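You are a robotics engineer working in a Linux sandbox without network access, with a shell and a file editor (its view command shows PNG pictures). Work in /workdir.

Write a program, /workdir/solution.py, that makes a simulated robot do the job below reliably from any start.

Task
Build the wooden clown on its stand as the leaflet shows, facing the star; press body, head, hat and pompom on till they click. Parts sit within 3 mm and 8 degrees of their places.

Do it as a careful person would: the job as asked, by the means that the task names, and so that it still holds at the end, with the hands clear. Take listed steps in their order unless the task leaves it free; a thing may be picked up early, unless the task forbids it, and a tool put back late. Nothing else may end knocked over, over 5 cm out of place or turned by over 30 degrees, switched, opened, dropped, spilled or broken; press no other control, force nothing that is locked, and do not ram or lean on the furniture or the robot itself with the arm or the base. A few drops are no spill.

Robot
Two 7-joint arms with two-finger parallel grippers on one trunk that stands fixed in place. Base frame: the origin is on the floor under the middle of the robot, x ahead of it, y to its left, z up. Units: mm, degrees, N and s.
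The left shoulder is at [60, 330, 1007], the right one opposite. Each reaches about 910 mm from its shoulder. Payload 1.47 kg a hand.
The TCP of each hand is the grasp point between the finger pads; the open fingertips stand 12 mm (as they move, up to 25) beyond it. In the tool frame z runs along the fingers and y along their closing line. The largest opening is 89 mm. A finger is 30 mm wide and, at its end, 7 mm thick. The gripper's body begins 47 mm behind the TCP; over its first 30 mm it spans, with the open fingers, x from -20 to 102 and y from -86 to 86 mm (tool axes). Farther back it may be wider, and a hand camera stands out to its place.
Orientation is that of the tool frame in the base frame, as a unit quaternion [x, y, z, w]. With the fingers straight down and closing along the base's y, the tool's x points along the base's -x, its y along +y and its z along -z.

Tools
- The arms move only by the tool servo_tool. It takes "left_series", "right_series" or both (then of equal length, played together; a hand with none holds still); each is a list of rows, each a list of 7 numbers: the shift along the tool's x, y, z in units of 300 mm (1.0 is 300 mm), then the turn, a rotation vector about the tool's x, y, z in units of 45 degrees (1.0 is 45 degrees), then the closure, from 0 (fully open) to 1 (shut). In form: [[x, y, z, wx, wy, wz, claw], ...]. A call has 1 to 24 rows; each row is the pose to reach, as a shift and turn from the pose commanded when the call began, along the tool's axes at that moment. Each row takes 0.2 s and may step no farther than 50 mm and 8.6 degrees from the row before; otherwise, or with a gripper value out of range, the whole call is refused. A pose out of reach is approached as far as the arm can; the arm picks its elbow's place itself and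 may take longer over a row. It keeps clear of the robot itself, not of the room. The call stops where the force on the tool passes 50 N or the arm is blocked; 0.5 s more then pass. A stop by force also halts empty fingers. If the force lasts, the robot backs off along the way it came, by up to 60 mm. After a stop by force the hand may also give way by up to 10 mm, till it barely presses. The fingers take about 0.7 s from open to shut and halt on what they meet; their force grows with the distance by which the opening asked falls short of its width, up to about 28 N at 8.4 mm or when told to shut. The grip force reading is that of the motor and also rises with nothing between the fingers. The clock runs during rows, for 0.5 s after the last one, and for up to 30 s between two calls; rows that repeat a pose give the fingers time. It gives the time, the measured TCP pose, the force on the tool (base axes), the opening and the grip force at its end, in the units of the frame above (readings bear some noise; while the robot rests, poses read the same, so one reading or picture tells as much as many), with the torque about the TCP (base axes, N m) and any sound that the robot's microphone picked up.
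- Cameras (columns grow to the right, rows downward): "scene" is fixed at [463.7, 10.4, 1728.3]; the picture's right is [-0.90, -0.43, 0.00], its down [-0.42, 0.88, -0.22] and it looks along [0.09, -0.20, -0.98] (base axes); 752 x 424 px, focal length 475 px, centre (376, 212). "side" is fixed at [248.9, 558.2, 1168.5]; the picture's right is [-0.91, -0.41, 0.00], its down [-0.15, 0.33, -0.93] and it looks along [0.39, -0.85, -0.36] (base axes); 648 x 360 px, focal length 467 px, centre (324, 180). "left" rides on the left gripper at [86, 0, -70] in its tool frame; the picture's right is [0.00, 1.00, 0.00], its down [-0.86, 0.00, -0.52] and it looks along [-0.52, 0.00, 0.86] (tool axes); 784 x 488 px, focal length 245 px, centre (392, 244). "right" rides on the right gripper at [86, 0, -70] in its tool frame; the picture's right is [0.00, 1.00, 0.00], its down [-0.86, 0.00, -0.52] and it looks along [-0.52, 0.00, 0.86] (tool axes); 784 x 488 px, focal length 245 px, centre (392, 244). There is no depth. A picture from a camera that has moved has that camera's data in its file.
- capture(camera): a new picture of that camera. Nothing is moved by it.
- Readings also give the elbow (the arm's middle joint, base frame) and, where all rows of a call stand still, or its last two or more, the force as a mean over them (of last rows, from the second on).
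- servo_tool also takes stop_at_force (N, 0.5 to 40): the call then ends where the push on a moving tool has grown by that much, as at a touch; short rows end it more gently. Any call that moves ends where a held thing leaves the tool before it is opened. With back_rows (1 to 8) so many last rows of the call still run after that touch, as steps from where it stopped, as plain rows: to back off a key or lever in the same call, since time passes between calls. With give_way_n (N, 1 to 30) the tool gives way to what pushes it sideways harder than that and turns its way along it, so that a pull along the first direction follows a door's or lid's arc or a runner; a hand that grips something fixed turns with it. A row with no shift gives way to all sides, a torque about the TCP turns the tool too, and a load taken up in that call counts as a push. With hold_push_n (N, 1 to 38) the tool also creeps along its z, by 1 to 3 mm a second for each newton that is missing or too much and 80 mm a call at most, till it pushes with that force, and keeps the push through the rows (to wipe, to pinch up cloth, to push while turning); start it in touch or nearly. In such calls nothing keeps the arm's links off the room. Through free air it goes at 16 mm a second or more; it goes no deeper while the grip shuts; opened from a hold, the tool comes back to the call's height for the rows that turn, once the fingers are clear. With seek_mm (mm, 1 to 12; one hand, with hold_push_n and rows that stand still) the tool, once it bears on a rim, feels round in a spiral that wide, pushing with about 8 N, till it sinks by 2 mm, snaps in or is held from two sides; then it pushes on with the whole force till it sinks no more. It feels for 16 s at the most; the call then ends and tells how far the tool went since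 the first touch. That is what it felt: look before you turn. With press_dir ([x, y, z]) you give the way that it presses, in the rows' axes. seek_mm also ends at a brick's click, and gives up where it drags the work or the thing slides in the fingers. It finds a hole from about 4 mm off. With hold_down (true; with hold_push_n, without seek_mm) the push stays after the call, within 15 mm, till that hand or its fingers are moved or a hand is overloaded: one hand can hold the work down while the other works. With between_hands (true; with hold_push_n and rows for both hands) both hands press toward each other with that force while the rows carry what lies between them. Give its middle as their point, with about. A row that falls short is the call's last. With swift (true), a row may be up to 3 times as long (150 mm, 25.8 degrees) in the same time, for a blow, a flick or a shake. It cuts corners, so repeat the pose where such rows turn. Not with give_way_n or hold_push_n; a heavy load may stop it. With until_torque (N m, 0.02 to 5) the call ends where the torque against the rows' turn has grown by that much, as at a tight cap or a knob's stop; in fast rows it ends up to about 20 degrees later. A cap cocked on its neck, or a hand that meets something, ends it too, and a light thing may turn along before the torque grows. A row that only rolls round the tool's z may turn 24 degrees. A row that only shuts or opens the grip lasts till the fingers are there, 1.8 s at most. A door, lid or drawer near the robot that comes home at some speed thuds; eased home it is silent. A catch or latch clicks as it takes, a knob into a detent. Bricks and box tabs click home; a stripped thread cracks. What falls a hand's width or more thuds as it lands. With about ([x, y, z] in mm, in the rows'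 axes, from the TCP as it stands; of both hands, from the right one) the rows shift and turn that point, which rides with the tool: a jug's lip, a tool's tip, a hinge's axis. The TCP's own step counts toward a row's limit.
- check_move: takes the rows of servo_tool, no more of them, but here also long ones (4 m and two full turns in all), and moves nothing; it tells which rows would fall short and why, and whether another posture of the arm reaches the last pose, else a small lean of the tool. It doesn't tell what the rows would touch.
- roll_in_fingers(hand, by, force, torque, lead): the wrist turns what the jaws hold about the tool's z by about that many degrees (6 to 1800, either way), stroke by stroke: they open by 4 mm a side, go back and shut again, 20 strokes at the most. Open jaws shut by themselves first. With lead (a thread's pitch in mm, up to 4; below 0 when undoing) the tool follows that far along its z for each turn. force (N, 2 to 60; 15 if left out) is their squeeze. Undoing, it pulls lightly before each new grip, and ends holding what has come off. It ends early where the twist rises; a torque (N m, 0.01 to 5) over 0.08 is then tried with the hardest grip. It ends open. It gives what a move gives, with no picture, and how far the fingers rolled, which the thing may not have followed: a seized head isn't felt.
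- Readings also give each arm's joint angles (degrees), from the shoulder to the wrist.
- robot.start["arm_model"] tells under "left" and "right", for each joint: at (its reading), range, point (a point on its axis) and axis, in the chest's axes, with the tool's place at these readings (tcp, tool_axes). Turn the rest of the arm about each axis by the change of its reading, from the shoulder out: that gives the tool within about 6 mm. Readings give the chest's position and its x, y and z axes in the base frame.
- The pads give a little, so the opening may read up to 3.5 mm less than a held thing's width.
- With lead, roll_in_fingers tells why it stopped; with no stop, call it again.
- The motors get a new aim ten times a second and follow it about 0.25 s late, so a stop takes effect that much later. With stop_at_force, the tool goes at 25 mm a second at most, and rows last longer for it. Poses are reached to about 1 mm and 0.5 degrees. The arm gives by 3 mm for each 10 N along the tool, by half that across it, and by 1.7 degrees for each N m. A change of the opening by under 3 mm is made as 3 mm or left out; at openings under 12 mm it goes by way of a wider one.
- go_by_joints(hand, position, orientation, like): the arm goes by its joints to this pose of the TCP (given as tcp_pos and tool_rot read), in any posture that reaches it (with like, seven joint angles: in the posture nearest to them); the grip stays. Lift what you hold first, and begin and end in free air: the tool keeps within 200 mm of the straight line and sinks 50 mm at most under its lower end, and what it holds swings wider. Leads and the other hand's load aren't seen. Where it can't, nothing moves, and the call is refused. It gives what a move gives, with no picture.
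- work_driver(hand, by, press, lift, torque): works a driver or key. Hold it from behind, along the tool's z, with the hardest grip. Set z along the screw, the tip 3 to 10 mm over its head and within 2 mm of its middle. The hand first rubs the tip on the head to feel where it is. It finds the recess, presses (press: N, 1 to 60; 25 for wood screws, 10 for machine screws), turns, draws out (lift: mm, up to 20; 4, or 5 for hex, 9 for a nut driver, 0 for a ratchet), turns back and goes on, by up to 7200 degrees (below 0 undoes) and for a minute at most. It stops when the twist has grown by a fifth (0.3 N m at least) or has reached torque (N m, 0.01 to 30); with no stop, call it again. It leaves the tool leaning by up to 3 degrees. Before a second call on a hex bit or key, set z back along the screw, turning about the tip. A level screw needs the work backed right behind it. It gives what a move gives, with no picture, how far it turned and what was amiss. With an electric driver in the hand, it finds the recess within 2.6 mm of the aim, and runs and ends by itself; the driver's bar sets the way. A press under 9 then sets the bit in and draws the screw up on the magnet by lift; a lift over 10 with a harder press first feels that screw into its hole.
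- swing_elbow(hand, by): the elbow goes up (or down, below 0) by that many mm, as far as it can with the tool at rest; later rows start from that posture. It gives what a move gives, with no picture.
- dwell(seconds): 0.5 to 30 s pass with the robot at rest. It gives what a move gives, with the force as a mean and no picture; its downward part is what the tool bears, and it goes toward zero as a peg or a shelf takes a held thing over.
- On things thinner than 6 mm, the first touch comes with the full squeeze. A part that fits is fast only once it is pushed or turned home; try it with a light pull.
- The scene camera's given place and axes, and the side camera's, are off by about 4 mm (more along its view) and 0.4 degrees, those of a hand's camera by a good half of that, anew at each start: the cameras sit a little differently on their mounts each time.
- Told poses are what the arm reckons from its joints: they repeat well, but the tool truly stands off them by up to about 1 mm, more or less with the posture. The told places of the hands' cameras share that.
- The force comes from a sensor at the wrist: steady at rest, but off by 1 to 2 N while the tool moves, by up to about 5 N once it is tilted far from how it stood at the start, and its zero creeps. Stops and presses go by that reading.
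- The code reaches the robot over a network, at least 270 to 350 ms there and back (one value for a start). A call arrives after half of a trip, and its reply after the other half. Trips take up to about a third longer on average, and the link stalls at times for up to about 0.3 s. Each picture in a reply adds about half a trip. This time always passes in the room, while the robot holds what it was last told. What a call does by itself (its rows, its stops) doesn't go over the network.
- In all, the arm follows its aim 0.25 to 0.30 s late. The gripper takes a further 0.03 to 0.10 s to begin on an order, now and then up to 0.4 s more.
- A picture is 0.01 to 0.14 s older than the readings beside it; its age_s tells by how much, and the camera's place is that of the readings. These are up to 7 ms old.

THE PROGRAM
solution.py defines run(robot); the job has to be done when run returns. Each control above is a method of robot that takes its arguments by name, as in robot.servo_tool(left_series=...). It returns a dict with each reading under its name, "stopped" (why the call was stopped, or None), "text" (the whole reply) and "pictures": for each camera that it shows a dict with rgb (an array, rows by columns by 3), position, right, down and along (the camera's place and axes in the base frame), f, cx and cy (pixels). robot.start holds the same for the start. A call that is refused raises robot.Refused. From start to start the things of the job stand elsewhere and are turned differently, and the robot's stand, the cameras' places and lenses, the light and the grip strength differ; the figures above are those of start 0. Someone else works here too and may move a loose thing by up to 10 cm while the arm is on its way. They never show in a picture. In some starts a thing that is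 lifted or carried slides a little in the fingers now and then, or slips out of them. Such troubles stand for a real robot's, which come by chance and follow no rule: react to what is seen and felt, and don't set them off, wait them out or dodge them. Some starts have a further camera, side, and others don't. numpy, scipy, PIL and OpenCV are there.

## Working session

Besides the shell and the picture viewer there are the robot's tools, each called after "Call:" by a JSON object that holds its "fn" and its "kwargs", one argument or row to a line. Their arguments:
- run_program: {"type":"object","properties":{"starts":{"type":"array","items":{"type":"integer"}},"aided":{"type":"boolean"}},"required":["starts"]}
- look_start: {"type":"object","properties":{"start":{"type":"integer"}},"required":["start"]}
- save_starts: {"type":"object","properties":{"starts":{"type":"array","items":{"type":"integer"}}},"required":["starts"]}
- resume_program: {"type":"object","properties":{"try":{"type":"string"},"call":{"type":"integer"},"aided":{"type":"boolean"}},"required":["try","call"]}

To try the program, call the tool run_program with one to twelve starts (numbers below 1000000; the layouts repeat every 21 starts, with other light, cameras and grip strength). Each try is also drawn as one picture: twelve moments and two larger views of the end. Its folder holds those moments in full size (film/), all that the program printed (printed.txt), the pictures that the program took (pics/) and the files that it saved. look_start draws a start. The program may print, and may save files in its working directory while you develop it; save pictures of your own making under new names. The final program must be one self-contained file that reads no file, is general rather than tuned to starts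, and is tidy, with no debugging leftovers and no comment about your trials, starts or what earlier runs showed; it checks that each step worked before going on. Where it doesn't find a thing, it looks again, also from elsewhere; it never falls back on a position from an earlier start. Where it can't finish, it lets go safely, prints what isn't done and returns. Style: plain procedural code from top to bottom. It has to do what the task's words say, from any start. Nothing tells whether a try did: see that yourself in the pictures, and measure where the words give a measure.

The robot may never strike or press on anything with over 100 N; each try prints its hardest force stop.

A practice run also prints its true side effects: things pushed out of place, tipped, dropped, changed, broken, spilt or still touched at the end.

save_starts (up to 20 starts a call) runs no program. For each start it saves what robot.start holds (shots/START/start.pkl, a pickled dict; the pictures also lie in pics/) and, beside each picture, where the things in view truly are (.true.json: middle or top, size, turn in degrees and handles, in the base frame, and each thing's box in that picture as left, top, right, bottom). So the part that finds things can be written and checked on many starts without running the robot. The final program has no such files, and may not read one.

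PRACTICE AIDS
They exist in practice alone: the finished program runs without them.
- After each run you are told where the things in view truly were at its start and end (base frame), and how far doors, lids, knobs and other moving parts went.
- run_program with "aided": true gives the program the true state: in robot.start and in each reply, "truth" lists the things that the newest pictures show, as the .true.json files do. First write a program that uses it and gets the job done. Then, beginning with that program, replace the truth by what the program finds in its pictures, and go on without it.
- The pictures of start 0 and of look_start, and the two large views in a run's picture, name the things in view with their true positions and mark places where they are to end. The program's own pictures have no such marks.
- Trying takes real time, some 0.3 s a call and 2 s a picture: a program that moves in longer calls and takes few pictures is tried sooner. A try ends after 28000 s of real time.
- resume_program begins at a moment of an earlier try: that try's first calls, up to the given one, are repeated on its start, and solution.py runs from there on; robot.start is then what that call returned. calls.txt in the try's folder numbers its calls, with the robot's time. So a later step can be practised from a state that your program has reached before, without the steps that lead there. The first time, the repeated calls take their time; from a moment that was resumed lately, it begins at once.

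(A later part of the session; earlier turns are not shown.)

```bash
cd /workdir && sed -n 330,620p src/g_hands.py; cat src/h_job.py
```

```text
def go_to_open(hand, tool, posture, opening):
    """Brings a hand with some opening to where it comes in from; it travels with the narrower opening."""
    if opening < ARMS[hand]['opening']:
        set_opening(hand, opening)
    go_to(hand, backed(tool, BACK_OFF), posture)
    if opening > ARMS[hand]['opening'] + 1:
        set_opening(hand, opening)


def come_in(hand, tool):
    """Comes in along the fingers; tells whether they got there."""
    glide(hand, [backed(tool, BACK_OFF - 12)])
    short = feel_to(hand, tool)
    if 1.0 < short < 4:
        glide(hand, [shifted(ARMS[hand]['pose'], UP)])
    return short < 4


def take_hold(hand, part, tool, width):
    arm = ARMS[hand]
    start = arm['pose']
    if come_in(hand, tool):
        set_opening(hand, 0)
        log('gripped', part['kind'], 'opening', arm['opening'], 'of', width)  # DEV
        if max(EMPTY, width - 14) < arm['opening'] < width + 5:
            across = arm['pose'][:3, 1]
            part['pose'] = shifted(part['pose'], across * (across @ (arm['pose'] - tool)[:3, 3]))
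            arm.update(load=part, grip=invert(arm['pose']) @ part['pose'], width=width, since=part.get('setbacks', 0))
            return
        set_opening(hand, max(width, arm['opening']) + PLAY)
    glide(hand, [start])
    part.update(misses=part.get('misses', 0) + 1, looked=False, fallen=True)
    raise Setback('the %s hand got no hold of the %s' % (hand, part['kind']))


def let_go(hand):
    """Opens the fingers a little and backs off along them."""
    arm = ARMS[hand]
    arm['load'] = None
    set_opening(hand, max(arm['width'], arm['opening']) + PLAY)
    glide(hand, [backed(arm['pose'], BACK_OFF)], 10)


def put_away(hand, count=400):
    """Lays what a hand holds onto a free spot of the table, as low as it can lie while it is in the fingers."""
    arm = ARMS[hand]
    part = arm['load']
    if part is None:
        return
    park(OTHER[hand])
    kind, spots = part['kind'], free_spots(part, 4) or [arm['pose'][:3, 3]]
    axes = aim(RNG.uniform(-90, 90, count), RNG.uniform(0, 55, count), RNG.uniform(0, 360, count))
    tools = set_on_table(kind, axes @ arm['grip'][:3, :3], np.resize(spots, (count, 3))) @ invert(arm['grip'])
    corners = np.concatenate([piece['corners'] for piece in hand_pieces(arm['width'])])
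    tools = shifted(tools, np.maximum(0, ROOM['top'] + 4 - apply(tools, corners)[..., 2].min(1))[:, None] * UP)
    costs, postures = rate(hand, tools, np.full(count, arm['width']), obstacles_besides(part), LIFT)
    costs += centre_of(dict(part, pose=tools @ arm['grip']))[:, 2] / 2
    goal = shifted(arm['pose'], (ROOM['top'] + 20 - arm['pose'][2, 3]) * UP)
    for i in np.argsort(costs)[:min(6, np.isfinite(costs).sum())]:
        try:
            go_to(hand, shifted(tools[i], LIFT * UP), postures[i])
        except NoWay:
            continue
        goal = shifted(tools[i], -2 * UP)
        break
    feel_to(hand, goal, 3)
    let_go(hand)
    part.update(lost=True, fallen=True, misses=0)


def shove(part, move):
    hand = move['hand']
    park(OTHER[hand])
    go_to_open(hand, move['tool'], move['posture'], 0)
    if come_in(hand, move['tool']):
        feel_to(hand, shifted(ARMS[hand]['pose'], move['stroke']))
    pushed = (ARMS[hand]['pose'] - move['tool'])[:3, 3] @ unit(move['stroke'])
    clear = shifted(ARMS[hand]['pose'], -3 * unit(move['stroke']))
    glide(hand, [clear, backed(clear, BACK_OFF)], 10)
    part.update(pose=shifted(part['pose'], max(0, pushed - 8) * unit(move['stroke'])), lost=True, fallen=True, misses=0)


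def pick(part, move):
    hand = move['hand']
    take_hold(hand, part, reach_for(part, move), move['width'])
    way = part['pose'][:3, 2] if part['kind'] == 'balloon' and part['pose'][2, 2] > 0.9 else UP
    glide(hand, [shifted(ARMS[hand]['pose'], LIFT * way)], 8)
    check_hold(hand, [snapshot(hand)])


def set_down(part, move):
    hand = move['hand']
    arm = ARMS[hand]
    park(OTHER[hand])
    go_to(hand, shifted(move['place'] @ invert(arm['grip']), LIFT * UP), move['posture'])
    check_hold(hand, [snapshot(hand)])
    tool = move['place'] @ invert(arm['grip'])
    tool = shifted(tool, max(0, 1 - room_gap(apply(tool, hand_points(arm['opening']))).min()) * UP)
    glide(hand, [shifted(tool, 15 * UP)])
    feel_to(hand, shifted(tool, -UP), 4, 3)
    let_go(hand)
    part.update(pose=move['place'], looked=False, fallen=abs(move['place'][2, 2]) < 0.999)
    check_presence(part, snapshot(hand))


def meeting_place(part, move):
    """A pose of the part, low over a free stretch of table, at which both hands can hold it; with their postures."""
    taker, giver = move['hand'], OTHER[move['hand']]
    grips = {giver: invert(ARMS[giver]['grip']), taker: move['grip']}
    widths = {giver: ARMS[giver]['width'], taker: move['width']}
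    across = unit(grips['right'][:3, 2] - grips['left'][:3, 2])
    count, obstacles = 1500, obstacles_besides(part)
    axes = (from_vector(RNG.normal(0, 22, (count, 3)) * [1, 0, 1]) @ turn('Y', RNG.uniform(0, 360, count))
            @ Rotation.align_vectors([0, 1, 0], across)[0].as_matrix())
    spots = RNG.uniform((ROOM['front'] + 50, -300, 60), (700, 150, 230), (count, 3)) + ROOM['top'] * UP
    places = frame(spots - axes @ MODELS[part['kind']]['middle'], axes)
    flat = obstacles[thin_out(obstacles * [1, 1, 0], 12), :2]
    costs = ((spots[:, 2] - ROOM['top']) / 50 + np.maximum(0, 600 - spots[:, 0]) / 40
             + np.maximum(0, 60 - length(spots[:, None, :2] - flat).min(1)) / 30)
    live, postures = np.arange(count), {hand: np.zeros((count, 7)) for hand in HANDS}
    for hand in HANDS:
        tools = places[live] @ grips[hand]
        cost, postures[hand][live] = rate(hand, tools, np.full(len(live), widths[hand]), obstacles, 0, alone=True)
        costs[live] += cost + np.where(hand_gap(tools, widths[hand], obstacles, 30) > 25, 0, np.inf)
        live = live[np.isfinite(costs[live])]
    if len(live):
        live = live[arm_gaps('right', postures['right'][live], obstacles, postures['left'][live]) > 15]
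    if not len(live):
        raise Setback('the hands find no place to meet')
    best = live[costs[live].argmin()]
    log('meeting', spots[best], 'cost %.1f' % costs[best], len(live), 'tools', [(places[best] @ grips[h])[:3, 2] for h in HANDS])  # DEV
    return places[best], {hand: postures[hand][best] for hand in HANDS}


def pass_over(part, move):
    taker, giver = move['hand'], OTHER[move['hand']]
    place, postures = meeting_place(part, move)
    park(taker)
    travel(giver, postures[giver])
    fingers = hand_points(ARMS[giver]['width'] + PLAY)
    tool = part['pose'] @ move['grip']
    go_to_open(taker, tool, postures[taker], roomy_opening(tool, move['width'], apply(ARMS[giver]['pose'], fingers)))
    pictures = [snapshot(hand) for hand in HANDS]
    check_hold(giver, pictures)
    if hand_gap((part['pose'] @ move['grip'])[None], ARMS[taker]['opening'], apply(ARMS[giver]['pose'], fingers))[0] < 0:
        raise Setback('the fingers are in the way of each other')
    seen = refine(pictures, dict(part), known_things(part), (3, 2, 2), taker, (np.eye(3), (3, 3, 3), (1, 1, 1)))
    ARMS[giver]['load'], part['pose'] = None, seen['pose']
    try:
        take_hold(taker, part, seen['pose'] @ move['grip'], move['width'])
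    except Setback:
        ARMS[giver]['load'] = part
        raise
    let_go(giver)
    check_hold(taker, [snapshot(hand) for hand in HANDS])


def side_views(hand, part, spot, coming):
    """Pictures of a held part and the peg at a spot, taken from two sides by the free hand."""
    pictures, carrier = [], the(STEPS[part['kind']]['carrier'])
    for side in (-35, 35):
        ideal = aim(heading(spot - ARMS[hand]['pivots'][0]) + side, 70)[:, 2]
        try:
            pictures.append(watch(hand, spot + 5 * UP, ideal, [part, carrier], pictures, coming))
        except NoWay:
            break
    return pictures


def line_up(hand, part, seat, pictures):
    """Brings a held part just over its peg, looking again after each correction; gives the tool's pose at the seat."""
    arm, kind = ARMS[hand], part['kind']
    watching = bool(pictures)
    for _ in range(4):
        pictures = pictures + [snapshot(hand)]
        check_hold(hand, pictures)
        tool = aligned(kind, measure_seat(part, seat, pictures, hand), part['pose']) @ invert(arm['grip'])
        above = shifted(tool, (STEPS[kind]['entry'] + 4) * UP)
        shift, swing = (above - arm['pose'])[:3, 3], length(to_vector(above[:3, :3] @ arm['pose'][:3, :3].T))
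        log('  line up: shift', shift, 'swing %.1f' % swing)  # DEV
        glide(hand, [shifted(above, 4 * UP)] * int(length(shift[:2]) > 2 or swing > 5) + [above], 10)
        if length((arm['pose'] - above)[:2, 3]) > 0.3:
            glide(hand, [above])
        if length(shift) < 2 and swing < 4:
            break
        pictures = [snapshot(OTHER[hand])] if watching else []
    return tool


def lower_onto(hand, part, seat, tool, drop):
    """Slides a held part down its peg, to a height of drop over its seat, and makes sure that it is on."""
    arm, kind = ARMS[hand], part['kind']
    entry, clicks = STEPS[kind]['entry'], LINK['clicks']
    tool = shifted(tool, RNG.normal(0, min(0.4 * part.get('misses', 0), 1), 3) * [1, 1, 0])
    if feel_to(hand, shifted(tool, max(drop, entry - 7) * UP), 4, 1.5) < 4.5:
        feel_to(hand, shifted(tool, drop * UP), 6, 4)
    for _ in range(3):
        pictures = [snapshot(each) for each in HANDS]
        measure_hold(hand, pictures)
        place = measure_seat(part, seat, pictures, hand)
        side, height, tilt, spin = misfit(kind, part['pose'], place)
        log('descended', kind, 'side %.1f height %.1f of %.0f tilt %.1f spin %.1f' % (side, height, drop, tilt, spin), 'hand', (arm['pose'] - tool)[:3, 3], 'F', arm['force'])  # DEV
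        if LINK['clicks'] == clicks and (side > 3.5 or height > entry - 2.5 or tilt > 25):
            break
        middle, upright = centre_of(part) if kind in ROUND else part['pose'][:3, 3], aligned(kind, place, part['pose'])
        swing = upright[:3, :3] @ part['pose'][:3, :3].T if tilt > 4 else turn('Z', -spin)
        goal = frame(middle, swing) @ shifted(arm['pose'], -middle)
        if tilt > 4 or abs(spin) > 1.5:
            feel_to(hand, goal)
        down = height < drop + 3 + 1.5 * (kind in CLICKING) or LINK['clicks'] > clicks
        if down or feel_to(hand, shifted(goal, (drop - height) * UP), 8, 3) < 2:
            return
    else:
        if kind != 'shoe' or height < 25:
            return
    glide(hand, [shifted(arm['pose'], (tool[2, 3] + entry + HOVER - arm['pose'][2, 3]) * UP)], 6)
    part['misses'] = part.get('misses', 0) + 1
    raise Setback('the %s missed its peg' % kind)


def mount(part, move):
    hand, stand, kind = move['hand'], the('stand'), part['kind']
    arm, entry, clicks = ARMS[hand], STEPS[kind]['entry'], LINK['clicks']
    seat = min(free_seats(kind), key=lambda seat: misfit(kind, move['place'], place_of(kind, seat))[0])
    drop = max(0, misfit(kind, move['place'], place_of(kind, seat))[1])
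    tool = move['place'] @ invert(arm['grip'])
    coming = inverse(hand, np.array([tool, backed(tool, BACK_OFF)]), move['posture'], 14)[0]
    park(OTHER[hand])
    try:
        go_to(hand, shifted(tool, (entry - drop + HOVER) * UP), move['posture'])
        check_presence(stand, snapshot(hand))
        pictures = side_views(OTHER[hand], part, place_of(kind, seat)[:3, 3] + entry * UP, coming)
        lower_onto(hand, part, seat, line_up(hand, part, seat, pictures), drop)
        if DEV.get('peg press'): clicks += 1  # DEV
        if kind in CLICKING and LINK['clicks'] == clicks:
            press(hand)
        let_go(hand)
    finally:
        if not holder_of(part) and misfit(kind, part['pose'], place_of(kind, seat))[0] < 8:    # let go, or slipped out
            part.update(seat=seat, pose=place_of(kind, seat), clicked=LINK['clicks'] > clicks, lost=False,
                        fault='is not checked')
    judge_seat(part, [snapshot(hand), snapshot(OTHER[hand])])


def straighten(part, place):
    """Takes a placed part again, and turns it and pushes it to where it belongs."""
    kind = part['kind']
    move = plan_touch(part, *grips_for(part), aligned(kind, place, part['pose']))
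    hand, clicks = move['hand'], LINK['clicks']
    take_hold(hand, part, reach_for(part, move), move['width'])
    goal = aligned(kind, place, part['pose']) @ invert(ARMS[hand]['grip'])
    feel_to(hand, shifted(goal, max(0, misfit(kind, part['pose'], place)[1]) * UP), 8, 2)
    feel_to(hand, goal, 8, 2)
    if kind in CLICKING and not part['clicked'] and LINK['clicks'] == clicks:
        press(hand)
    let_go(hand)
    part.update(pose=place, clicked=part['clicked'] or LINK['clicks'] > clicks)


def press_home(part, place):
    """Presses on the top of a placed part with the fingertips, which hold its peg between them."""
    move = plan_touch(part, *pressing_grips(part['kind']), part['pose'])
    hand, clicks = move['hand'], LINK['clicks']
    ARMS[hand]['width'] = move['width']
    if come_in(hand, reach_for(part, move)):
        set_opening(hand, 0)
        press(hand)
    let_go(hand)
    part.update(pose=place, clicked=LINK['clicks'] > clicks, misses=part.get('misses', 0) + 1)


def put_right(part):
    """Takes a closer look at a placed part that seems faulty, and mends what this shows."""
    pictures = views_of(centre_of(part), (68, 55, 20)[:2 + (part['kind'] in SPINS)], [part])
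    place = judge_seat(part, pictures) if pictures else part['pose']
    if part['fault']:
        part['corrections'] = part.get('corrections', 0) + 1
    if part['fault'] == 'is off its peg':
        part.update(lost=True, fallen=True)
    elif part['fault'] == 'has not clicked':
        press_home(part, place)
    elif part['fault'] == 'sits askew':
        straighten(part, place)
# ---------------------------------------------------------------- the job

ACTIONS = {'pick': pick, 'pass': pass_over, 'set down': set_down, 'mount': mount, 'shove': shove}


def free_seats(kind):
    taken = [thing['seat'][0, 3] for thing in placed_things() if thing['kind'] == kind]
    return [frame(seat[:3], turn('Z', seat[3])) for seat in STEPS[kind]['seats'] if seat[0] not in taken]


def unfinished(kind):
    """The parts of a kind that are still to be worked on, the most pressing first."""
    parts = [thing for thing in THINGS if thing['kind'] == kind
             and ('seat' not in thing or thing['fault'] and thing.get('corrections', 0) + thing.get('searches', 0) < 5)]
    return sorted(parts, key=lambda part: (not holder_of(part), 'seat' not in part, part.get('setbacks', 0) // 3,
                                           not part.get('fallen'), not part.get('lost')))


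def advance(part):
    """Does the next thing that a part needs."""
    kind, stand = part['kind'], the('stand')
    if stand.get('lost'):
        return find_again(stand)
    if part.get('lost'):
        return find_again(part)
    if 'seat' in part:
        return put_right(part)
    hand = holder_of(part)
    doubtful = kind in SPINS or part.get('fallen') or part['score'] < SURE[kind]
    if doubtful and not part.get('looked') and not hand:
        return inspect(part)
    failures = part.get('setbacks', 0) - ARMS[hand]['since'] if hand else 0
    seats = [place_of(kind, seat) for seat in free_seats(kind)]
    moves = plan_moves(part, seats, failures > 2) if (failures < 6 if hand else part.get('misses', 0) < 4) else []
    if not moves and hand:
        return put_away(hand)
    if not moves and not part.get('looked'):
        return inspect(part)
    for move in moves or [plan_shove(part)]:
        DEV['tag'] = kind + ' ' + move['action']; log('==', DEV['tag'], move['hand'], 'tilt %.0f' % angle_between((move.get('place', np.eye(4)) @ move.get('grip', move.get('tool')))[:3, 2], -UP), 'width', move.get('width'))  # DEV
        ACTIONS[move['action']](part, move)
    for arm in ARMS.values():
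        arm['barred'] = []


def do_step(kind):
    """Works on the parts of one step of the leaflet; tells whether they all sit as they should."""
    for _ in range(15 + 12 * len(STEPS[kind]['seats'])):
        if not unfinished(kind) or any(thing.get('lost') and thing.get('searches', 0) > 1
                                       for thing in unfinished(kind) + [the('stand')]):
            break
        part = unfinished(kind)[0]
        try:
            advance(part)
        except Setback as setback:
            log('SETBACK', setback)  # DEV
            print(setback)
            DEV['setbacks'] = DEV.get('setbacks', 0) + 1  # DEV
            if DEV['setbacks'] > 22 or LINK['time'] > 3300: return False  # DEV
            part['setbacks'] = part.get('setbacks', 0) + 1
        except Exception:  # DEV
            import traceback; log('EXCEPTION', traceback.format_exc()); print(traceback.format_exc()[-300:])  # DEV
            DEV['setbacks'] = DEV.get('setbacks', 0) + 5  # DEV
            if DEV['setbacks'] > 22: return False  # DEV
    return not unfinished(kind)


def check_clown():
    """Looks the finished clown over for parts that have been turned or knocked off since they were placed."""
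    DEV['tag'] = 'check'  # DEV
    parts = [part for part in placed_things() if part['kind'] in ('shoe', 'arm', 'head', 'pompom', 'balloon')]
    pictures = views_of(centre_of(the('body')), (70, 70, 45), placed_things())
    for part in parts if pictures else []:
        part['corrections'] = 1
        judge_seat(part, pictures)


def clear_hands():
    for hand in HANDS:
        try:
            put_away(hand)
            park(hand)
        except Setback as setback:
            print(setback)


def run(robot):
    LINK['robot'] = robot
    build_models()
    build_colour_table()
    load_arms(robot.start)
    try:
        survey(robot.start)
        if all(do_step(kind) for kind in STEPS):
            check_clown()
            all(do_step(kind) for kind in STEPS)
    except Setback as setback:
        print(setback)
    clear_hands()
    left = [thing for thing in THINGS if thing['kind'] in STEPS and ('seat' not in thing or thing['fault'])]
    for part in left:
        print('not done: the %s %s' % (part['kind'], part['fault'] if 'seat' in part else 'is not mounted'))
    print('the clown is built' if THINGS and not left else 'the clown is not finished')
```

```bash
cd /workdir && sed -n 64,92p src/f_plan.py; cat src/b_shapes.py src/b_shapes2.py src/b_shapes3.py src/a_log.py; cat lg; cat dev.py
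```

```text
def alike_poses(kind, pose):
    """All the poses in which a part fills the same place."""
    if kind not in ROUND:
        return pose[None]
    up = pose[2, :3]
    spins = frame(rotation=turn('Z', np.arange(0, 360, 15.0) + (heading(up) + 90 if abs(up[2]) < 0.9 else 0)))
    return pose @ (np.r_[spins, spins @ flip(kind)] if kind in TWO_SIDED and up[2] < 0.7 else spins)


def rate(hand, tools, widths, obstacles, rise, alone=False):
    """What it costs a hand to hold something at each tool pose, to back off and to rise; and its postures."""
    costs, postures = np.full(len(tools), np.inf), np.zeros((len(tools), 7))
    wrists = backed(tools, 250)[:, :3, 3]
    near = np.flatnonzero((length(wrists - ARMS[hand]['pivots'][1]) < 740) & (room_gap(wrists) > 55))
    smear = np.concatenate([obstacles - drop * UP for drop in np.linspace(0, rise, int(rise / 5) + 2)])
    smear = np.concatenate([obstacles, smear[thin_out(smear, 3)]])
    smear = smear[smear[:, 2] > ROOM['top']]
    for width in np.unique(widths[near]):
        live = near[widths[near] == width]
        for opening in (width, width + PLAY):
            corners = np.concatenate([piece['corners'] for piece in hand_pieces(opening)])
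            live = live[room_gap(apply(tools[live], corners[:16])).min(1) > 1]
            live = live[room_gap(apply(tools[live], corners[16:])).min(1) > 3]
        if not len(live):
            continue
        joints, reached = inverse(hand, tools[live])
        live, joints = live[reached], joints[reached]
# ---------------------------------------------------------------- shapes

TABLE, WHITE, DARK, RED, BLUE, YELLOW, WOOD, GREEN = range(8)
HOLE = ()
MODELS = {}
CORES = dict(frill=[(12.9, 0), (12.9, 8)], ruff=[(26.5, 0), (26.5, 8)], hair=[(22, 0), (22, 8)],
             pompom=[(6.5, 0), (8.5, 3), (8.5, 11), (3, 16)])     # what is firm in the pleated and the fuzzy parts
SPINS = dict(arm=(WOOD, frame(8 * UP, turn('Y', 90))),      # nearly round parts: the colour of the marks that show
             head=(RED, frame()))                           # how they are turned, and a frame with z along their axis


def solid(colours, corners, weight=1.0, rough=0.25):
    """A convex piece of a model.  Its outline, true to about rough mm, counts in a fit with some weight."""
    corners = np.asarray(corners, float)
    hull = ConvexHull(corners)
    middle = (corners.min(0) + corners.max(0)) / 2
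    return dict(colours=colours, corners=corners, weight=weight, rough=rough, faces=corners[hull.simplices],
                normals=hull.equations[:, :3], planes=np.unique(hull.equations.round(5), axis=0),
                middle=middle, radius=length(corners - middle).max())


def lathe(colours, rings, at=(0, 0, 0), axis='z', weight=1.0, rough=0.25, depth=1.0, boxy=2.0):
    """A turned piece from (radius, height) rings; depth and boxy flatten and square its section."""
    count = 32 if colours and WOOD not in colours else 16
    angles = np.arange(count) * 2 * np.pi / count
    section = np.stack([np.cos(angles), np.sin(angles)], 1)
    section = np.sign(section) * np.abs(section) ** (2 / boxy) * [1, depth]
    corners = np.concatenate([np.c_[section * r, np.full(count, z)] for r, z in rings])
    order = {'z': [0, 1, 2], 'x': [2, 0, 1], 'y': [1, 2, 0]}[axis]
    return solid(colours, corners[:, order] + at, weight, rough)


def ball(colours, radius, at, stretch=1.0, **looks):
    angles = np.radians(np.linspace(-80, 80, 7))
    return lathe(colours, [(radius * np.cos(a), stretch * radius * np.sin(a)) for a in angles], at, **looks)


def peg(radius, low, high, at=(0, 0, 0)):
    """A wooden pin with a chamfered end at high."""
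    chamfer = np.sign(high - low)
    return lathe((WOOD,), [(radius, low), (radius, high - chamfer), (radius - 1, high)], at, weight=2.0)


def hole(radius, at, weight=2.0):
    return lathe(HOLE, [(radius, -0.15), (radius, 0.15)], at, weight=weight)


def cheek(azimuth):
    disc = lathe((RED,), [(3, -22.4), (2.6, -23.3)], (0, 0, 15.2), 'y')['corners']
    return solid((RED,), disc @ turn('Z', azimuth), 0.0, 0.7)


def block(colours, low, high, weight=1.0):
    """A piece between two rectangles, each given as (x0, x1, y0, y1, z)."""
    return solid(colours, [(x, y, s[4]) for s in (low, high) for x in s[:2] for y in s[2:4]], weight)


def bands(rings, cuts):
    """Blue and yellow stripes that meet at some of the rings."""
    return [lathe(((BLUE,), (YELLOW,))[i % 2], rings[low:high + 1], weight=0.7)
            for i, (low, high) in enumerate(zip(cuts, cuts[1:]))]
def part_pieces():
    """Every part has its origin where it is seated, z up and its front towards -y."""
    return dict(
        stand=[block((DARK,), (-55.7, 55.7, -41.7, 41.7, 0), (-55.7, 55.7, -41.7, 41.7, 13.8), 0.5),
               peg(3, 13.8, 73.1, (-15, 0, 0)), peg(3, 13.8, 73.1, (15, 0, 0)),
               lathe((YELLOW,), [(5.5, 13.8), (5.5, 14.1)], (0, -32.7, 0), rough=1.2),
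               hole(2.7, (41.9, 28.1, 13.8), 0.5)],
        rack=[block((WOOD,), (-95, 95, -21.8, 21.8, 0), (-95, 95, -21.8, 21.8, 16))],
        shoe=[lathe((RED,), [(9.8, 0), (10.3, 3), (10.4, 9), (9.2, 12.3)]),
              lathe((RED,), [(9.2, 0), (11.1, 2.4), (11.7, 5.1), (11.1, 7.8), (9.1, 10.3), (6.2, 12.1), (2.5, 13.1)],
                    (0, -18.8, 0)),
              lathe((RED,), [(3, -2.9), (6.4, -1.8), (9.2, 0)], (0, -18.8, 0), rough=0.5),
              block((RED,), (-9.3, 9.3, -19, 0, 0.9), (-9.3, 9.3, -19, 0, 8.1)),
              hole(3.5, (0, 0, 12.3)), hole(3.5, (0, 0, 0))],
        frill=[lathe((WHITE, BLUE), [(4, 0), (13.2, 1.3), (13.2, 6.7), (4, 8)], rough=1.0),
               hole(3.2, (0, 0, 8), 4.0), hole(3.2, (0, 0, 0), 4.0)],
        bead=bands([(8.9, 0), (11.1, 3.2), (12.3, 6.8), (12.8, 10.1), (12.8, 13.7), (12.3, 17),
                    (11.1, 20.6), (8.9, 23.8)], range(8)) + [hole(3.6, (0, 0, z)) for z in (0, 23.8)],
        body=[lathe((BLUE,), [(23.4, 0), (27.7, 3), (29.1, 10), (29.3, 18), (28.5, 29), (25.8, 39), (24.6, 39.9)],
                    depth=0.64, boxy=2.6),
              lathe((BLUE,), [(8.4, 39.9), (8.4, 52.8)]), peg(4, 52.8, 74.9)]
        + [ball((YELLOW,), 3.6, (0, y, z), rough=0.7) for y, z in ((-19.5, 11), (-19, 22), (-17.5, 33))]
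        + [hole(3.4, (x, 0, 0)) for x in (-15, 15)] + [hole(3.1, (x, 0, 39.9)) for x in (-19, 19)],
        arm=[ball((YELLOW,), 7.8, (0, 0, 8)),
             lathe((YELLOW,), [(5.3, 5), (6.4, 12), (7.2, 20), (5.9, 30.1)], (0, 0, 8), 'x'),
             lathe((WHITE,), [(6.7, 30.1), (6.7, 32.8)], (0, 0, 8), 'x', rough=0.45),
             ball((WHITE,), 5.4, (39, 0, 8), 1.3, axis='x'), ball((WHITE,), 2.1, (37.1, 0, 14.5)),
             peg(3, 1, -9.1)],
        ruff=[lathe((WHITE, BLUE), [(4, 0), (26.5, 1.2), (26.5, 6.8), (4, 8)], rough=1.0),
              hole(4.3, (0, 0, 8), 4.0), hole(4.3, (0, 0, 0), 4.0)],
        head=[lathe((WHITE,), [(12.3, 0), (16.1, 3), (19.9, 7.5), (22.4, 13), (23.3, 18), (23.3, 22), (22.5, 26),
                               (20.5, 31), (16.9, 36), (11.8, 39.9)]),
              ball((RED,), 4.4, (0, -24.4, 16.8), weight=2.0), peg(2.9, 39.9, 58.7), hole(4.5, (0, 0, 0)),
              cheek(-49.6), cheek(49.6)],
        hair=[lathe((RED,), [(23.1, 0), (26.3, 2), (26.7, 5), (26.1, 7.5), (4, 7.9)], rough=1.2),
              hole(3.4, (0, 0, 8), 5.0), hole(3.4, (0, 0, 0), 5.0)],
        hat=bands([(14.5, 0), (14.6, 3), (14.5, 7.6), (12.2, 12.4), (10.2, 16.7), (7.8, 21.4), (5.6, 25.9)],
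                  (0, 2, 3, 4, 5, 6)) + [peg(2.5, 25.9, 32.3), hole(3.1, (0, 0, 0))],
        pompom=[lathe((WHITE, DARK), [(6, 0), (8.5, 3), (9.2, 7.5), (8.5, 12), (6.2, 15), (2, 17.2)], rough=0.6),
                hole(2.5, (0, 0, 0))],
        balloon=[lathe((GREEN,), [(3, 81.5), (7.4, 86), (11.5, 93), (13.4, 100), (12.4, 107), (8.6, 112.5), (3, 115)]),
                 peg(2.4, 81.5, 0)])
def surface(pieces, spacing):
    """Points over the outside of some pieces, with their normals and the index of their piece."""
    rng = np.random.default_rng(0)
    found = []
    for index, piece in enumerate(pieces):
        faces = piece['faces']
        areas = length(np.cross(faces[:, 1] - faces[:, 0], faces[:, 2] - faces[:, 0])) / 2
        count = int(np.ceil(areas.sum() / spacing ** 2))
        face = np.searchsorted(np.cumsum(areas), (np.arange(count) + 0.5) / count * areas.sum())
        points = (rng.dirichlet([1, 1, 1], count)[:, :, None] * faces[face]).sum(1)
        normals = piece['normals'][face]
        outside = distance_to(pieces[:index] + pieces[index + 1:], points + 0.1 * normals) > 0
        found.append((points[outside], normals[outside], np.full(outside.sum(), index)))
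    return [np.concatenate(column) for column in zip(*found)]


def distance_to(pieces, points):
    """How far points (... x 3) are from the nearest piece, at least; below zero inside."""
    nearest = np.full(points.shape[:-1], np.inf, np.float32)
    flat = points.reshape(-1, 3).T.astype(np.float32)
    for piece in pieces:
        planes = piece['planes'].astype(np.float32)
        nearest = np.minimum(nearest, (planes[:, :3] @ flat + planes[:, 3:]).max(0).reshape(nearest.shape))
    return nearest


def thin_out(points, spacing):
    """The indices of one point in each cell of a grid."""
    cells = np.floor(points / spacing).astype(np.int64) @ [1, 1 << 20, 1 << 40]
    return np.unique(cells, return_index=True)[1]


def resting_turns(hull, centre):
    """Orientations in which a body with this hull and centre of mass comes to rest on a table."""
    rng = np.random.default_rng(0)
    downs = unit(rng.normal(size=(200, 3)))
    for spread in np.geomspace(0.1, 0.005, 30):
        tries = unit(downs[:, None] + spread * rng.normal(size=(1, 12, 3)) * (np.arange(12) > 0)[:, None])
        downs = tries[np.arange(len(downs)), (tries @ (hull - centre).T).max(2).argmin(1)]
    return from_vector(unit(np.cross(downs, -UP)) * angle_between(downs, -UP)[:, None])


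def build_models():
    for kind, pieces in part_pieces().items():
        points, normals, owner = surface(pieces, 0.8)
        core = [piece for piece in pieces if piece['colours'] and piece['rough'] < 0.5]
        core += [lathe((WHITE,), CORES[kind])] if kind in CORES else []
        corners, skin = np.concatenate([piece['corners'] for piece in core]), surface(core, 0.8)[0]
        middle, hull = skin.mean(0), corners[ConvexHull(corners).vertices]
        probes, weights = [], []
        for index, piece in enumerate(pieces):
            own = np.random.default_rng(0).permutation(np.flatnonzero(owner == index))
            if len(own):
                chosen = own[thin_out(points[own] / (len(own) ** 0.33 * 0.8) + 0.5 * normals[own], 1)]
                probes += list(chosen)
                weights += [len(own) ** 0.6 / len(chosen)] * len(chosen)
        MODELS[kind] = dict(pieces=pieces, middle=middle, radius=length(corners - middle).max(), hull=hull,
                            core=core, points=skin[thin_out(skin, 2.2)], rests=resting_turns(hull, middle),
                            probes=points[probes], normals=normals[probes], weights=np.array(weights) / sum(weights),
                            colours=np.array([(*pieces[i]['colours'], DARK)[0] for i in owner[probes]]))
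        if kind in SPINS:
            marks = np.flatnonzero([SPINS[kind][0] in pieces[i]['colours'] for i in owner])
            marks = np.random.default_rng(0).permutation(marks)[:60]
            MODELS[kind].update(marks=points[marks], facings=normals[marks])
        MODELS[kind]['box'] = (corners.min(0) + corners.max(0)) / 2  # DEV


def fingertip(opening):
    """How far the fingertips stand beyond the TCP; they swing forward as they shut."""
    return np.sqrt(55 ** 2 - (np.asarray(opening) / 2 - 9) ** 2) - 30.04


def hand_pieces(opening):
    """The gripper in the tool frame: the pads first, then the rest of the fingers, body and camera."""
    opening = round(float(opening) * 2) / 2
    if ('hand', opening) not in MODELS:
        y, z = opening / 2, fingertip(opening)
        finger = [((-15.2, 15.2, y, y + 6.8, z), (-15.5, 15.5, y, y + 7.2, z - 38)),
                  ((-10, 10, y + 6, y + 13.5, z - 11), (-11, 11, y + 2, y + 17, z - 40)),
                  ((-13, 13, y + 1, y + 18, z - 38), (-13, 13, y + 6, y + 34, z - 62)),
                  ((-8, 8, y + 18, y + 42, z - 56), (-8, 8, 30, y + 36, -100)),
                  ((-13, 13, y + 4, y + 18, z - 48), (-13, 13, 12, 28, -76))]
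        pieces = [solid((DARK,), block(HOLE, *ends)['corners'] * [1, side, 1]) for ends in finger for side in (1, -1)]
        MODELS['hand', opening] = pieces + [
            block((WHITE,), (-19, 19, -42, 42, -47), (-38, 38, -52, 52, -110)),
            block((WHITE,), (-38, 38, -52, 52, -110), (-42, 42, -42, 42, -160)),
            block((DARK,), (-55, -25, -16, 16, -78), (-55, -25, -16, 16, -125)),
            block((DARK,), (72, 104, -16, 16, -62), (76, 116, -16, 16, -100)),
            block((DARK,), (76, 100, -7, 7, -88), (30, 52, -7, 7, -140))]
    return MODELS['hand', opening]
import json, time, pickle  # DEV
from PIL import Image  # DEV
np.set_printoptions(precision=1, suppress=True, linewidth=220)  # DEV
DEV = dict(count=0, tag='', t0=time.time())  # DEV
def log(*words): print('[%.0f|%.0f]' % (LINK.get('time', 0), time.process_time()), *words, flush=True, file=DEV.get('out') or DEV.setdefault('out', open('log.txt', 'w')))  # DEV
def remarks(reply): return ' | '.join(l for l in reply['text'].split('\n') if not l.startswith(('left_', 'right_', 'chest', 'time', 'truth')))[:400]  # DEV
def keep(picture, shot):  # DEV
    DEV['count'] += 1  # DEV
    picture['name'] = name = 'p%03d' % DEV['count']  # DEV
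    DEV['truth'] = shot.get('truth')  # DEV
    Image.fromarray(picture['raw']).save(name + '.png', compress_level=1)  # DEV
    state = dict(hand=picture['hand'], told=picture['told'], pose=picture['pose'], f=picture['f'], centre=picture['centre'], truth=shot.get('truth'), tag=DEV['tag'], time=LINK['time'],  # DEV
                 arms={h: {k: ARMS[h].get(k) for k in ('pose', 'opening', 'joints', 'mount', 'table', 'grip')} for h in HANDS},  # DEV
                 things=[{k: v for k, v in t.items() if k in ('kind', 'pose', 'seat', 'lost', 'fallen', 'inspected', 'clicked', 'score', 'fault', 'misses')} for t in THINGS], room={k: v for k, v in ROOM.items() if k != 'clutter'}, loads={h: next((i for i, t in enumerate(THINGS) if t is ARMS[h]['load']), None) for h in HANDS})  # DEV
    pickle.dump(state, open(name + '.pkl', 'wb'))  # DEV
    log('picture', name, picture['hand'], DEV['tag'])  # DEV
KIND = {'doll stand': 'stand', 'clown shoe': 'shoe', 'ankle frill': 'frill', 'striped leg bead': 'bead', 'clown body': 'body', 'clown arm': 'arm', 'neck ruff': 'ruff', 'clown head': 'head', 'yarn hair ring': 'hair', 'clown hat': 'hat', 'pompom': 'pompom', 'wooden balloon': 'balloon'}  # DEV
def true_of(thing):  # DEV
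    here = apply(thing['pose'], MODELS[thing['kind']]['box'][None])[0]  # DEV
    return min([t for t in DEV.get('truth') or [] if KIND.get(t['name']) == thing['kind']], key=lambda t: length(here - t['centre']), default=None), here  # DEV
def truth_error(thing):  # DEV
    t, here = true_of(thing)  # DEV
    if t is None: return ''  # DEV
    return '<err %s tilt %.0f/%.0f yaw %.0f>' % (here - t['centre'], angle_between(thing['pose'][:3, 2], UP), t['tilt'], 0 if thing['kind'] in ROUND else (heading(thing['pose'][:3, 0]) - t['yaw'] + 180) % 360 - 180)  # DEV
def true_seat(thing):  # DEV
    t, s = true_of(thing)[0], true_of(the('stand'))[0]  # DEV
    if t is None or s is None: return ''  # DEV
    return '%s size %s tilt %s yaw %.0f' % ((np.array(t['centre']) - np.r_[s['centre'][:2], 740]) @ turn('Z', s['yaw']), t['size'], t['tilt'], (t['yaw'] - s['yaw'] + 180) % 360 - 180)  # DEV
#!/bin/bash
# lg RUN [level] [from] [to] : compact view of a dev log. level 0: key events; 1: + fits; 2: all
f=runs/$1/log.txt; lv=${2:-0}; a=${3:-0}; b=${4:-99999}
awk -v a=$a -v b=$b -F'[][|]' '{ if ($0 ~ /^\[[0-9]+\|/) t=$2+0; if (t>=a && t<=b) print }' $f | case $lv in
0) grep -E "\] (==|SETBACK|EXCEPTION|SEAT|pressed|STOPPED|HEARD|found again)|^[^[]" | sed -E 's/width [0-9.]+//; s/size \[[^]]*\] //; s/  +/ /g' | cut -c1-170;;
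1) grep -v -E "\] (hop|picture|  candidate|glide|watch|refused|  rival|  settle)" | sed -E 's/spread \[.*//; s/  +/ /g' | cut -c1-230;;
*) sed -E 's/  +/ /g' | cut -c1-260;;
esac
import sys,glob,json,pickle,time,os
for m in sorted(glob.glob('/workdir/src/*.py')): exec(compile(open(m).read(),m,'exec'))
from PIL import Image
DEV['out']=sys.stdout
np.set_printoptions(precision=2,suppress=True,linewidth=220)
KIND={'doll stand':'stand','clown shoe':'shoe','ankle frill':'frill','striped leg bead':'bead','clown body':'body','clown arm':'arm','neck ruff':'ruff','clown head':'head','yarn hair ring':'hair','clown hat':'hat','pompom':'pompom','wooden balloon':'balloon'}
build_models(); build_colour_table(); ROOM['top']=740.
def sheet(ims,cols,out='/tmp/a.png'):
    h,w=ims[0].shape[:2]
    W=np.zeros((h*((len(ims)+cols-1)//cols),w*cols,3),np.uint8)
    for k,i in enumerate(ims): W[(k//cols)*h:(k//cols+1)*h,(k%cols)*w:(k%cols+1)*w]=i
    Image.fromarray(W).save(out)
def show(pic,things,around=(),half=None,size=360,ctr=None,label=''):
    P=centre_of(things[0]) if ctr is None else ctr
    half=half or MODELS[things[0]['kind']]['radius']*1.25+3
    uv,d=project(pic,P); r=half*pic['f']/d; k=size/2/r
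    A=np.array([[1/k,0,uv[0]-r-.5+.5/k],[0,1/k,uv[1]-r-.5+.5/k]])
    im=np.clip(cv2.warpAffine(pic['rgb']*[1.05,1.15,1.2],A,(size,size),flags=cv2.INTER_CUBIC|cv2.WARP_INVERSE_MAP),0,255).astype(np.uint8)
    for t in things:
        line=outline(pic,MODELS[t['kind']]['pieces'],t['pose'],bodies_in(pic,[o for o in [*things,*around] if o is not t]))
        if line is None: continue
        off,fitn=find_edges(pic,line,2)
        for p,n,o,f in zip(line['pixels'],line['normals'],off*line['coarse'],fitn):
            a=(p-uv+r)*k; b=(p+n*o-uv+r)*k
            cv2.circle(im,(int(a[0]),int(a[1])),1,(255,0,255),-1)
            if f>0.12: cv2.line(im,(int(a[0]),int(a[1])),(int(b[0]),int(b[1])),(0,255,0),1)
    if label: cv2.putText(im,label,(3,14),0,0.45,(0,0,0),3); cv2.putText(im,label,(3,14),0,0.45,(255,255,255),1)
    return im
def classes(pic):
    pal=np.array([(90,120,140),(255,255,255),(20,20,20),(255,0,0),(0,60,255),(255,255,0),(200,130,60),(0,220,100)],float)
    P=MODELS['colours'][pic['index']]
    im=P@pal+(1-P.sum(2,keepdims=True))*[255,0,255]
    im[~pic['clear']]*=0.6
    return im.clip(0,255).astype(np.uint8)
def oldpic(f,h='right',corr=None,table=None):
    c=json.load(open(f.replace('.png','.json')))
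    T=frame(c['position'],Rotation.from_matrix(np.array([c['right'],c['down'],c['along']]).T).as_matrix())
    hands=[]
    for k in HANDS:
        tool=T@invert(CAMERA_MOUNT) if k==h else frame(c[k+'_tcp_pos'],Rotation.from_quat(c[k+'_tool_rot']).as_matrix())
        hands.append((hand_pieces(c[k+'_width'])[:10 if k==h else 99],tool))
    p=dict(raw=np.array(Image.open(f).convert('RGB')),pose=T if corr is None else T@corr,f=c['f'],centre=np.array([c['cx'],c['cy']],float),hand=h,hands=hands,doubt=0.4,truth=c.get('truth',[]),name=f)
    develop(p,table_colour([p]) if table is None else table)
    return p
def loadpic(f,table=None):
    s=pickle.load(open(f.replace('.png','.pkl'),'rb'))
    p=dict(raw=np.array(Image.open(f.replace('.pkl','.png')).convert('RGB')),told=s['told'],pose=s['pose'],f=s['f'],centre=s['centre'],hand=s['hand'],doubt=0.4,truth=s['truth'],name=f,state=s,
      hands=[(hand_pieces(s['arms'][h]['opening'])[:10 if h==s['hand'] else None],s['arms'][h]['pose']) for h in HANDS])
    if table is None: table=s['arms'][s['hand']]['table']
    if table is not None: develop(p,table)
    return p
def loadsurvey(run,cal=True):
    n=int(run.split('start')[-1])%21
    load_arms(pickle.load(open(f'/workdir/shots/{n%20}/start.pkl','rb')))
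    ps=[loadpic(f) for f in sorted(glob.glob(f'/workdir/runs/{run}/p0*.png'))[:12]]
    ROOM.update(top=740.0, front=490.0, wall=-480.0, leaflet=([0],[845.0]), clutter=np.zeros((0, 3)))
    for h in HANDS: ARMS[h]['table']=table_colour([p for p in ps if p['hand']==h])
    for p in ps: develop(p,ARMS[p['hand']]['table'])
    for h in HANDS: ARMS[h]['mount']=np.eye(4)
    for p in ps: p['pose']=p['told']
    if cal:
        fit(ps,[],[],reaches=(16,10,6,3,2),calibrate=True)
        measure_room(ps)
    truth={}
    for p in ps:
        for t in p['truth'] or []: truth[(t['name'],tuple(t['centre']))]=t
    return ps,[dict(t,kind=KIND[t['name']]) for t in truth.values() if t['name'] in KIND]
RUNS=['007_start2','007_start13','008_start7','008_start8','008_start10','008_start11','008_start14']
def mvec(h): return np.r_[ARMS[h]['mount'][:3,3],to_vector(ARMS[h]['mount'][:3,:3])]
def truepose(t,sign=1):
    R=turn('ZX',t['yaw'],sign*t['tilt']); k=t['kind']
    return frame(np.array(t['centre'])-R@MODELS[k]['box'],R)
def load12(run,pat):
    ps=[]
    for f in sorted(glob.glob(f'/workdir/runs/{run}_start12/{pat}.png')):
        p=oldpic(f,table=TABLE12); p['told']=p['pose']; p['pose']=p['told']@ARMS['right']['mount']
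        p['truth']=[dict(t,kind=KIND[t['name']]) for t in p['truth'] if t['name'] in KIND]
        ps.append(p)
    return ps
def init12():
    global TABLE12
    load_arms(pickle.load(open('/workdir/shots/12/start.pkl','rb')))
    TABLE12=table_colour([oldpic(f) for f in glob.glob('/workdir/runs/004_start12/*_0.png')])
    ps=load12('004','*_0')[:8]
    fit(ps,[],[],reaches=(16,10,6,3,2),calibrate=True)
def loadclose(run):
    """survey + close pictures, things from truth; returns list of scenes (pictures, thing, around)"""
    ps,tr=loadsurvey(run)
    things=[dict(kind=t['kind'],pose=truepose(t),truth=t) for t in tr]
    for f in sorted(glob.glob(f'/workdir/runs/{run}/p0*.png'))[12:]:
        p=loadpic(f); p['pose']=p['told']@ARMS[p['hand']]['mount']; ps.append(p)
    for t in things:
        t['pics']=[p for p in ps if any(x['name']==t['truth']['name'] and x['centre']==t['truth']['centre'] for x in p['truth']) and within(p,project(p,centre_of(t))[0],10) and project(p,centre_of(t))[1]<230]
        t['pics'].sort(key=lambda p:(p['state']['tag']!=t['kind'],project(p,centre_of(t))[1]))
    return ps,things
def boxc(t): return apply(t['pose'],MODELS[t['kind']]['box'][None])[0]
def restore(run,name):
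    """state at a picture"""
    n=int(run.split('start')[-1])%21
    load_arms(pickle.load(open(f'/workdir/shots/{n%20}/start.pkl','rb')))
    s=pickle.load(open(f'/workdir/runs/{run}/{name}.pkl','rb'))
    ROOM.update(s['room'],clutter=np.zeros((0,3))); THINGS[:]=[dict(t) for t in s['things']]
    for h in HANDS:
        ARMS[h].update({k:v for k,v in s['arms'][h].items() if v is not None}); ARMS[h]['parked']=inverse(h,PARKING[h])[0][0]
        ARMS[h]['load']=None if s['loads'][h] is None else THINGS[s['loads'][h]]
        ARMS[h].setdefault('width',ARMS[h]['opening'])
    DEV['truth']=s['truth']
    return s
def pics(run,*ns): return [loadpic(f'/workdir/runs/{run}/p{n:03d}.png') for n in ns]
```

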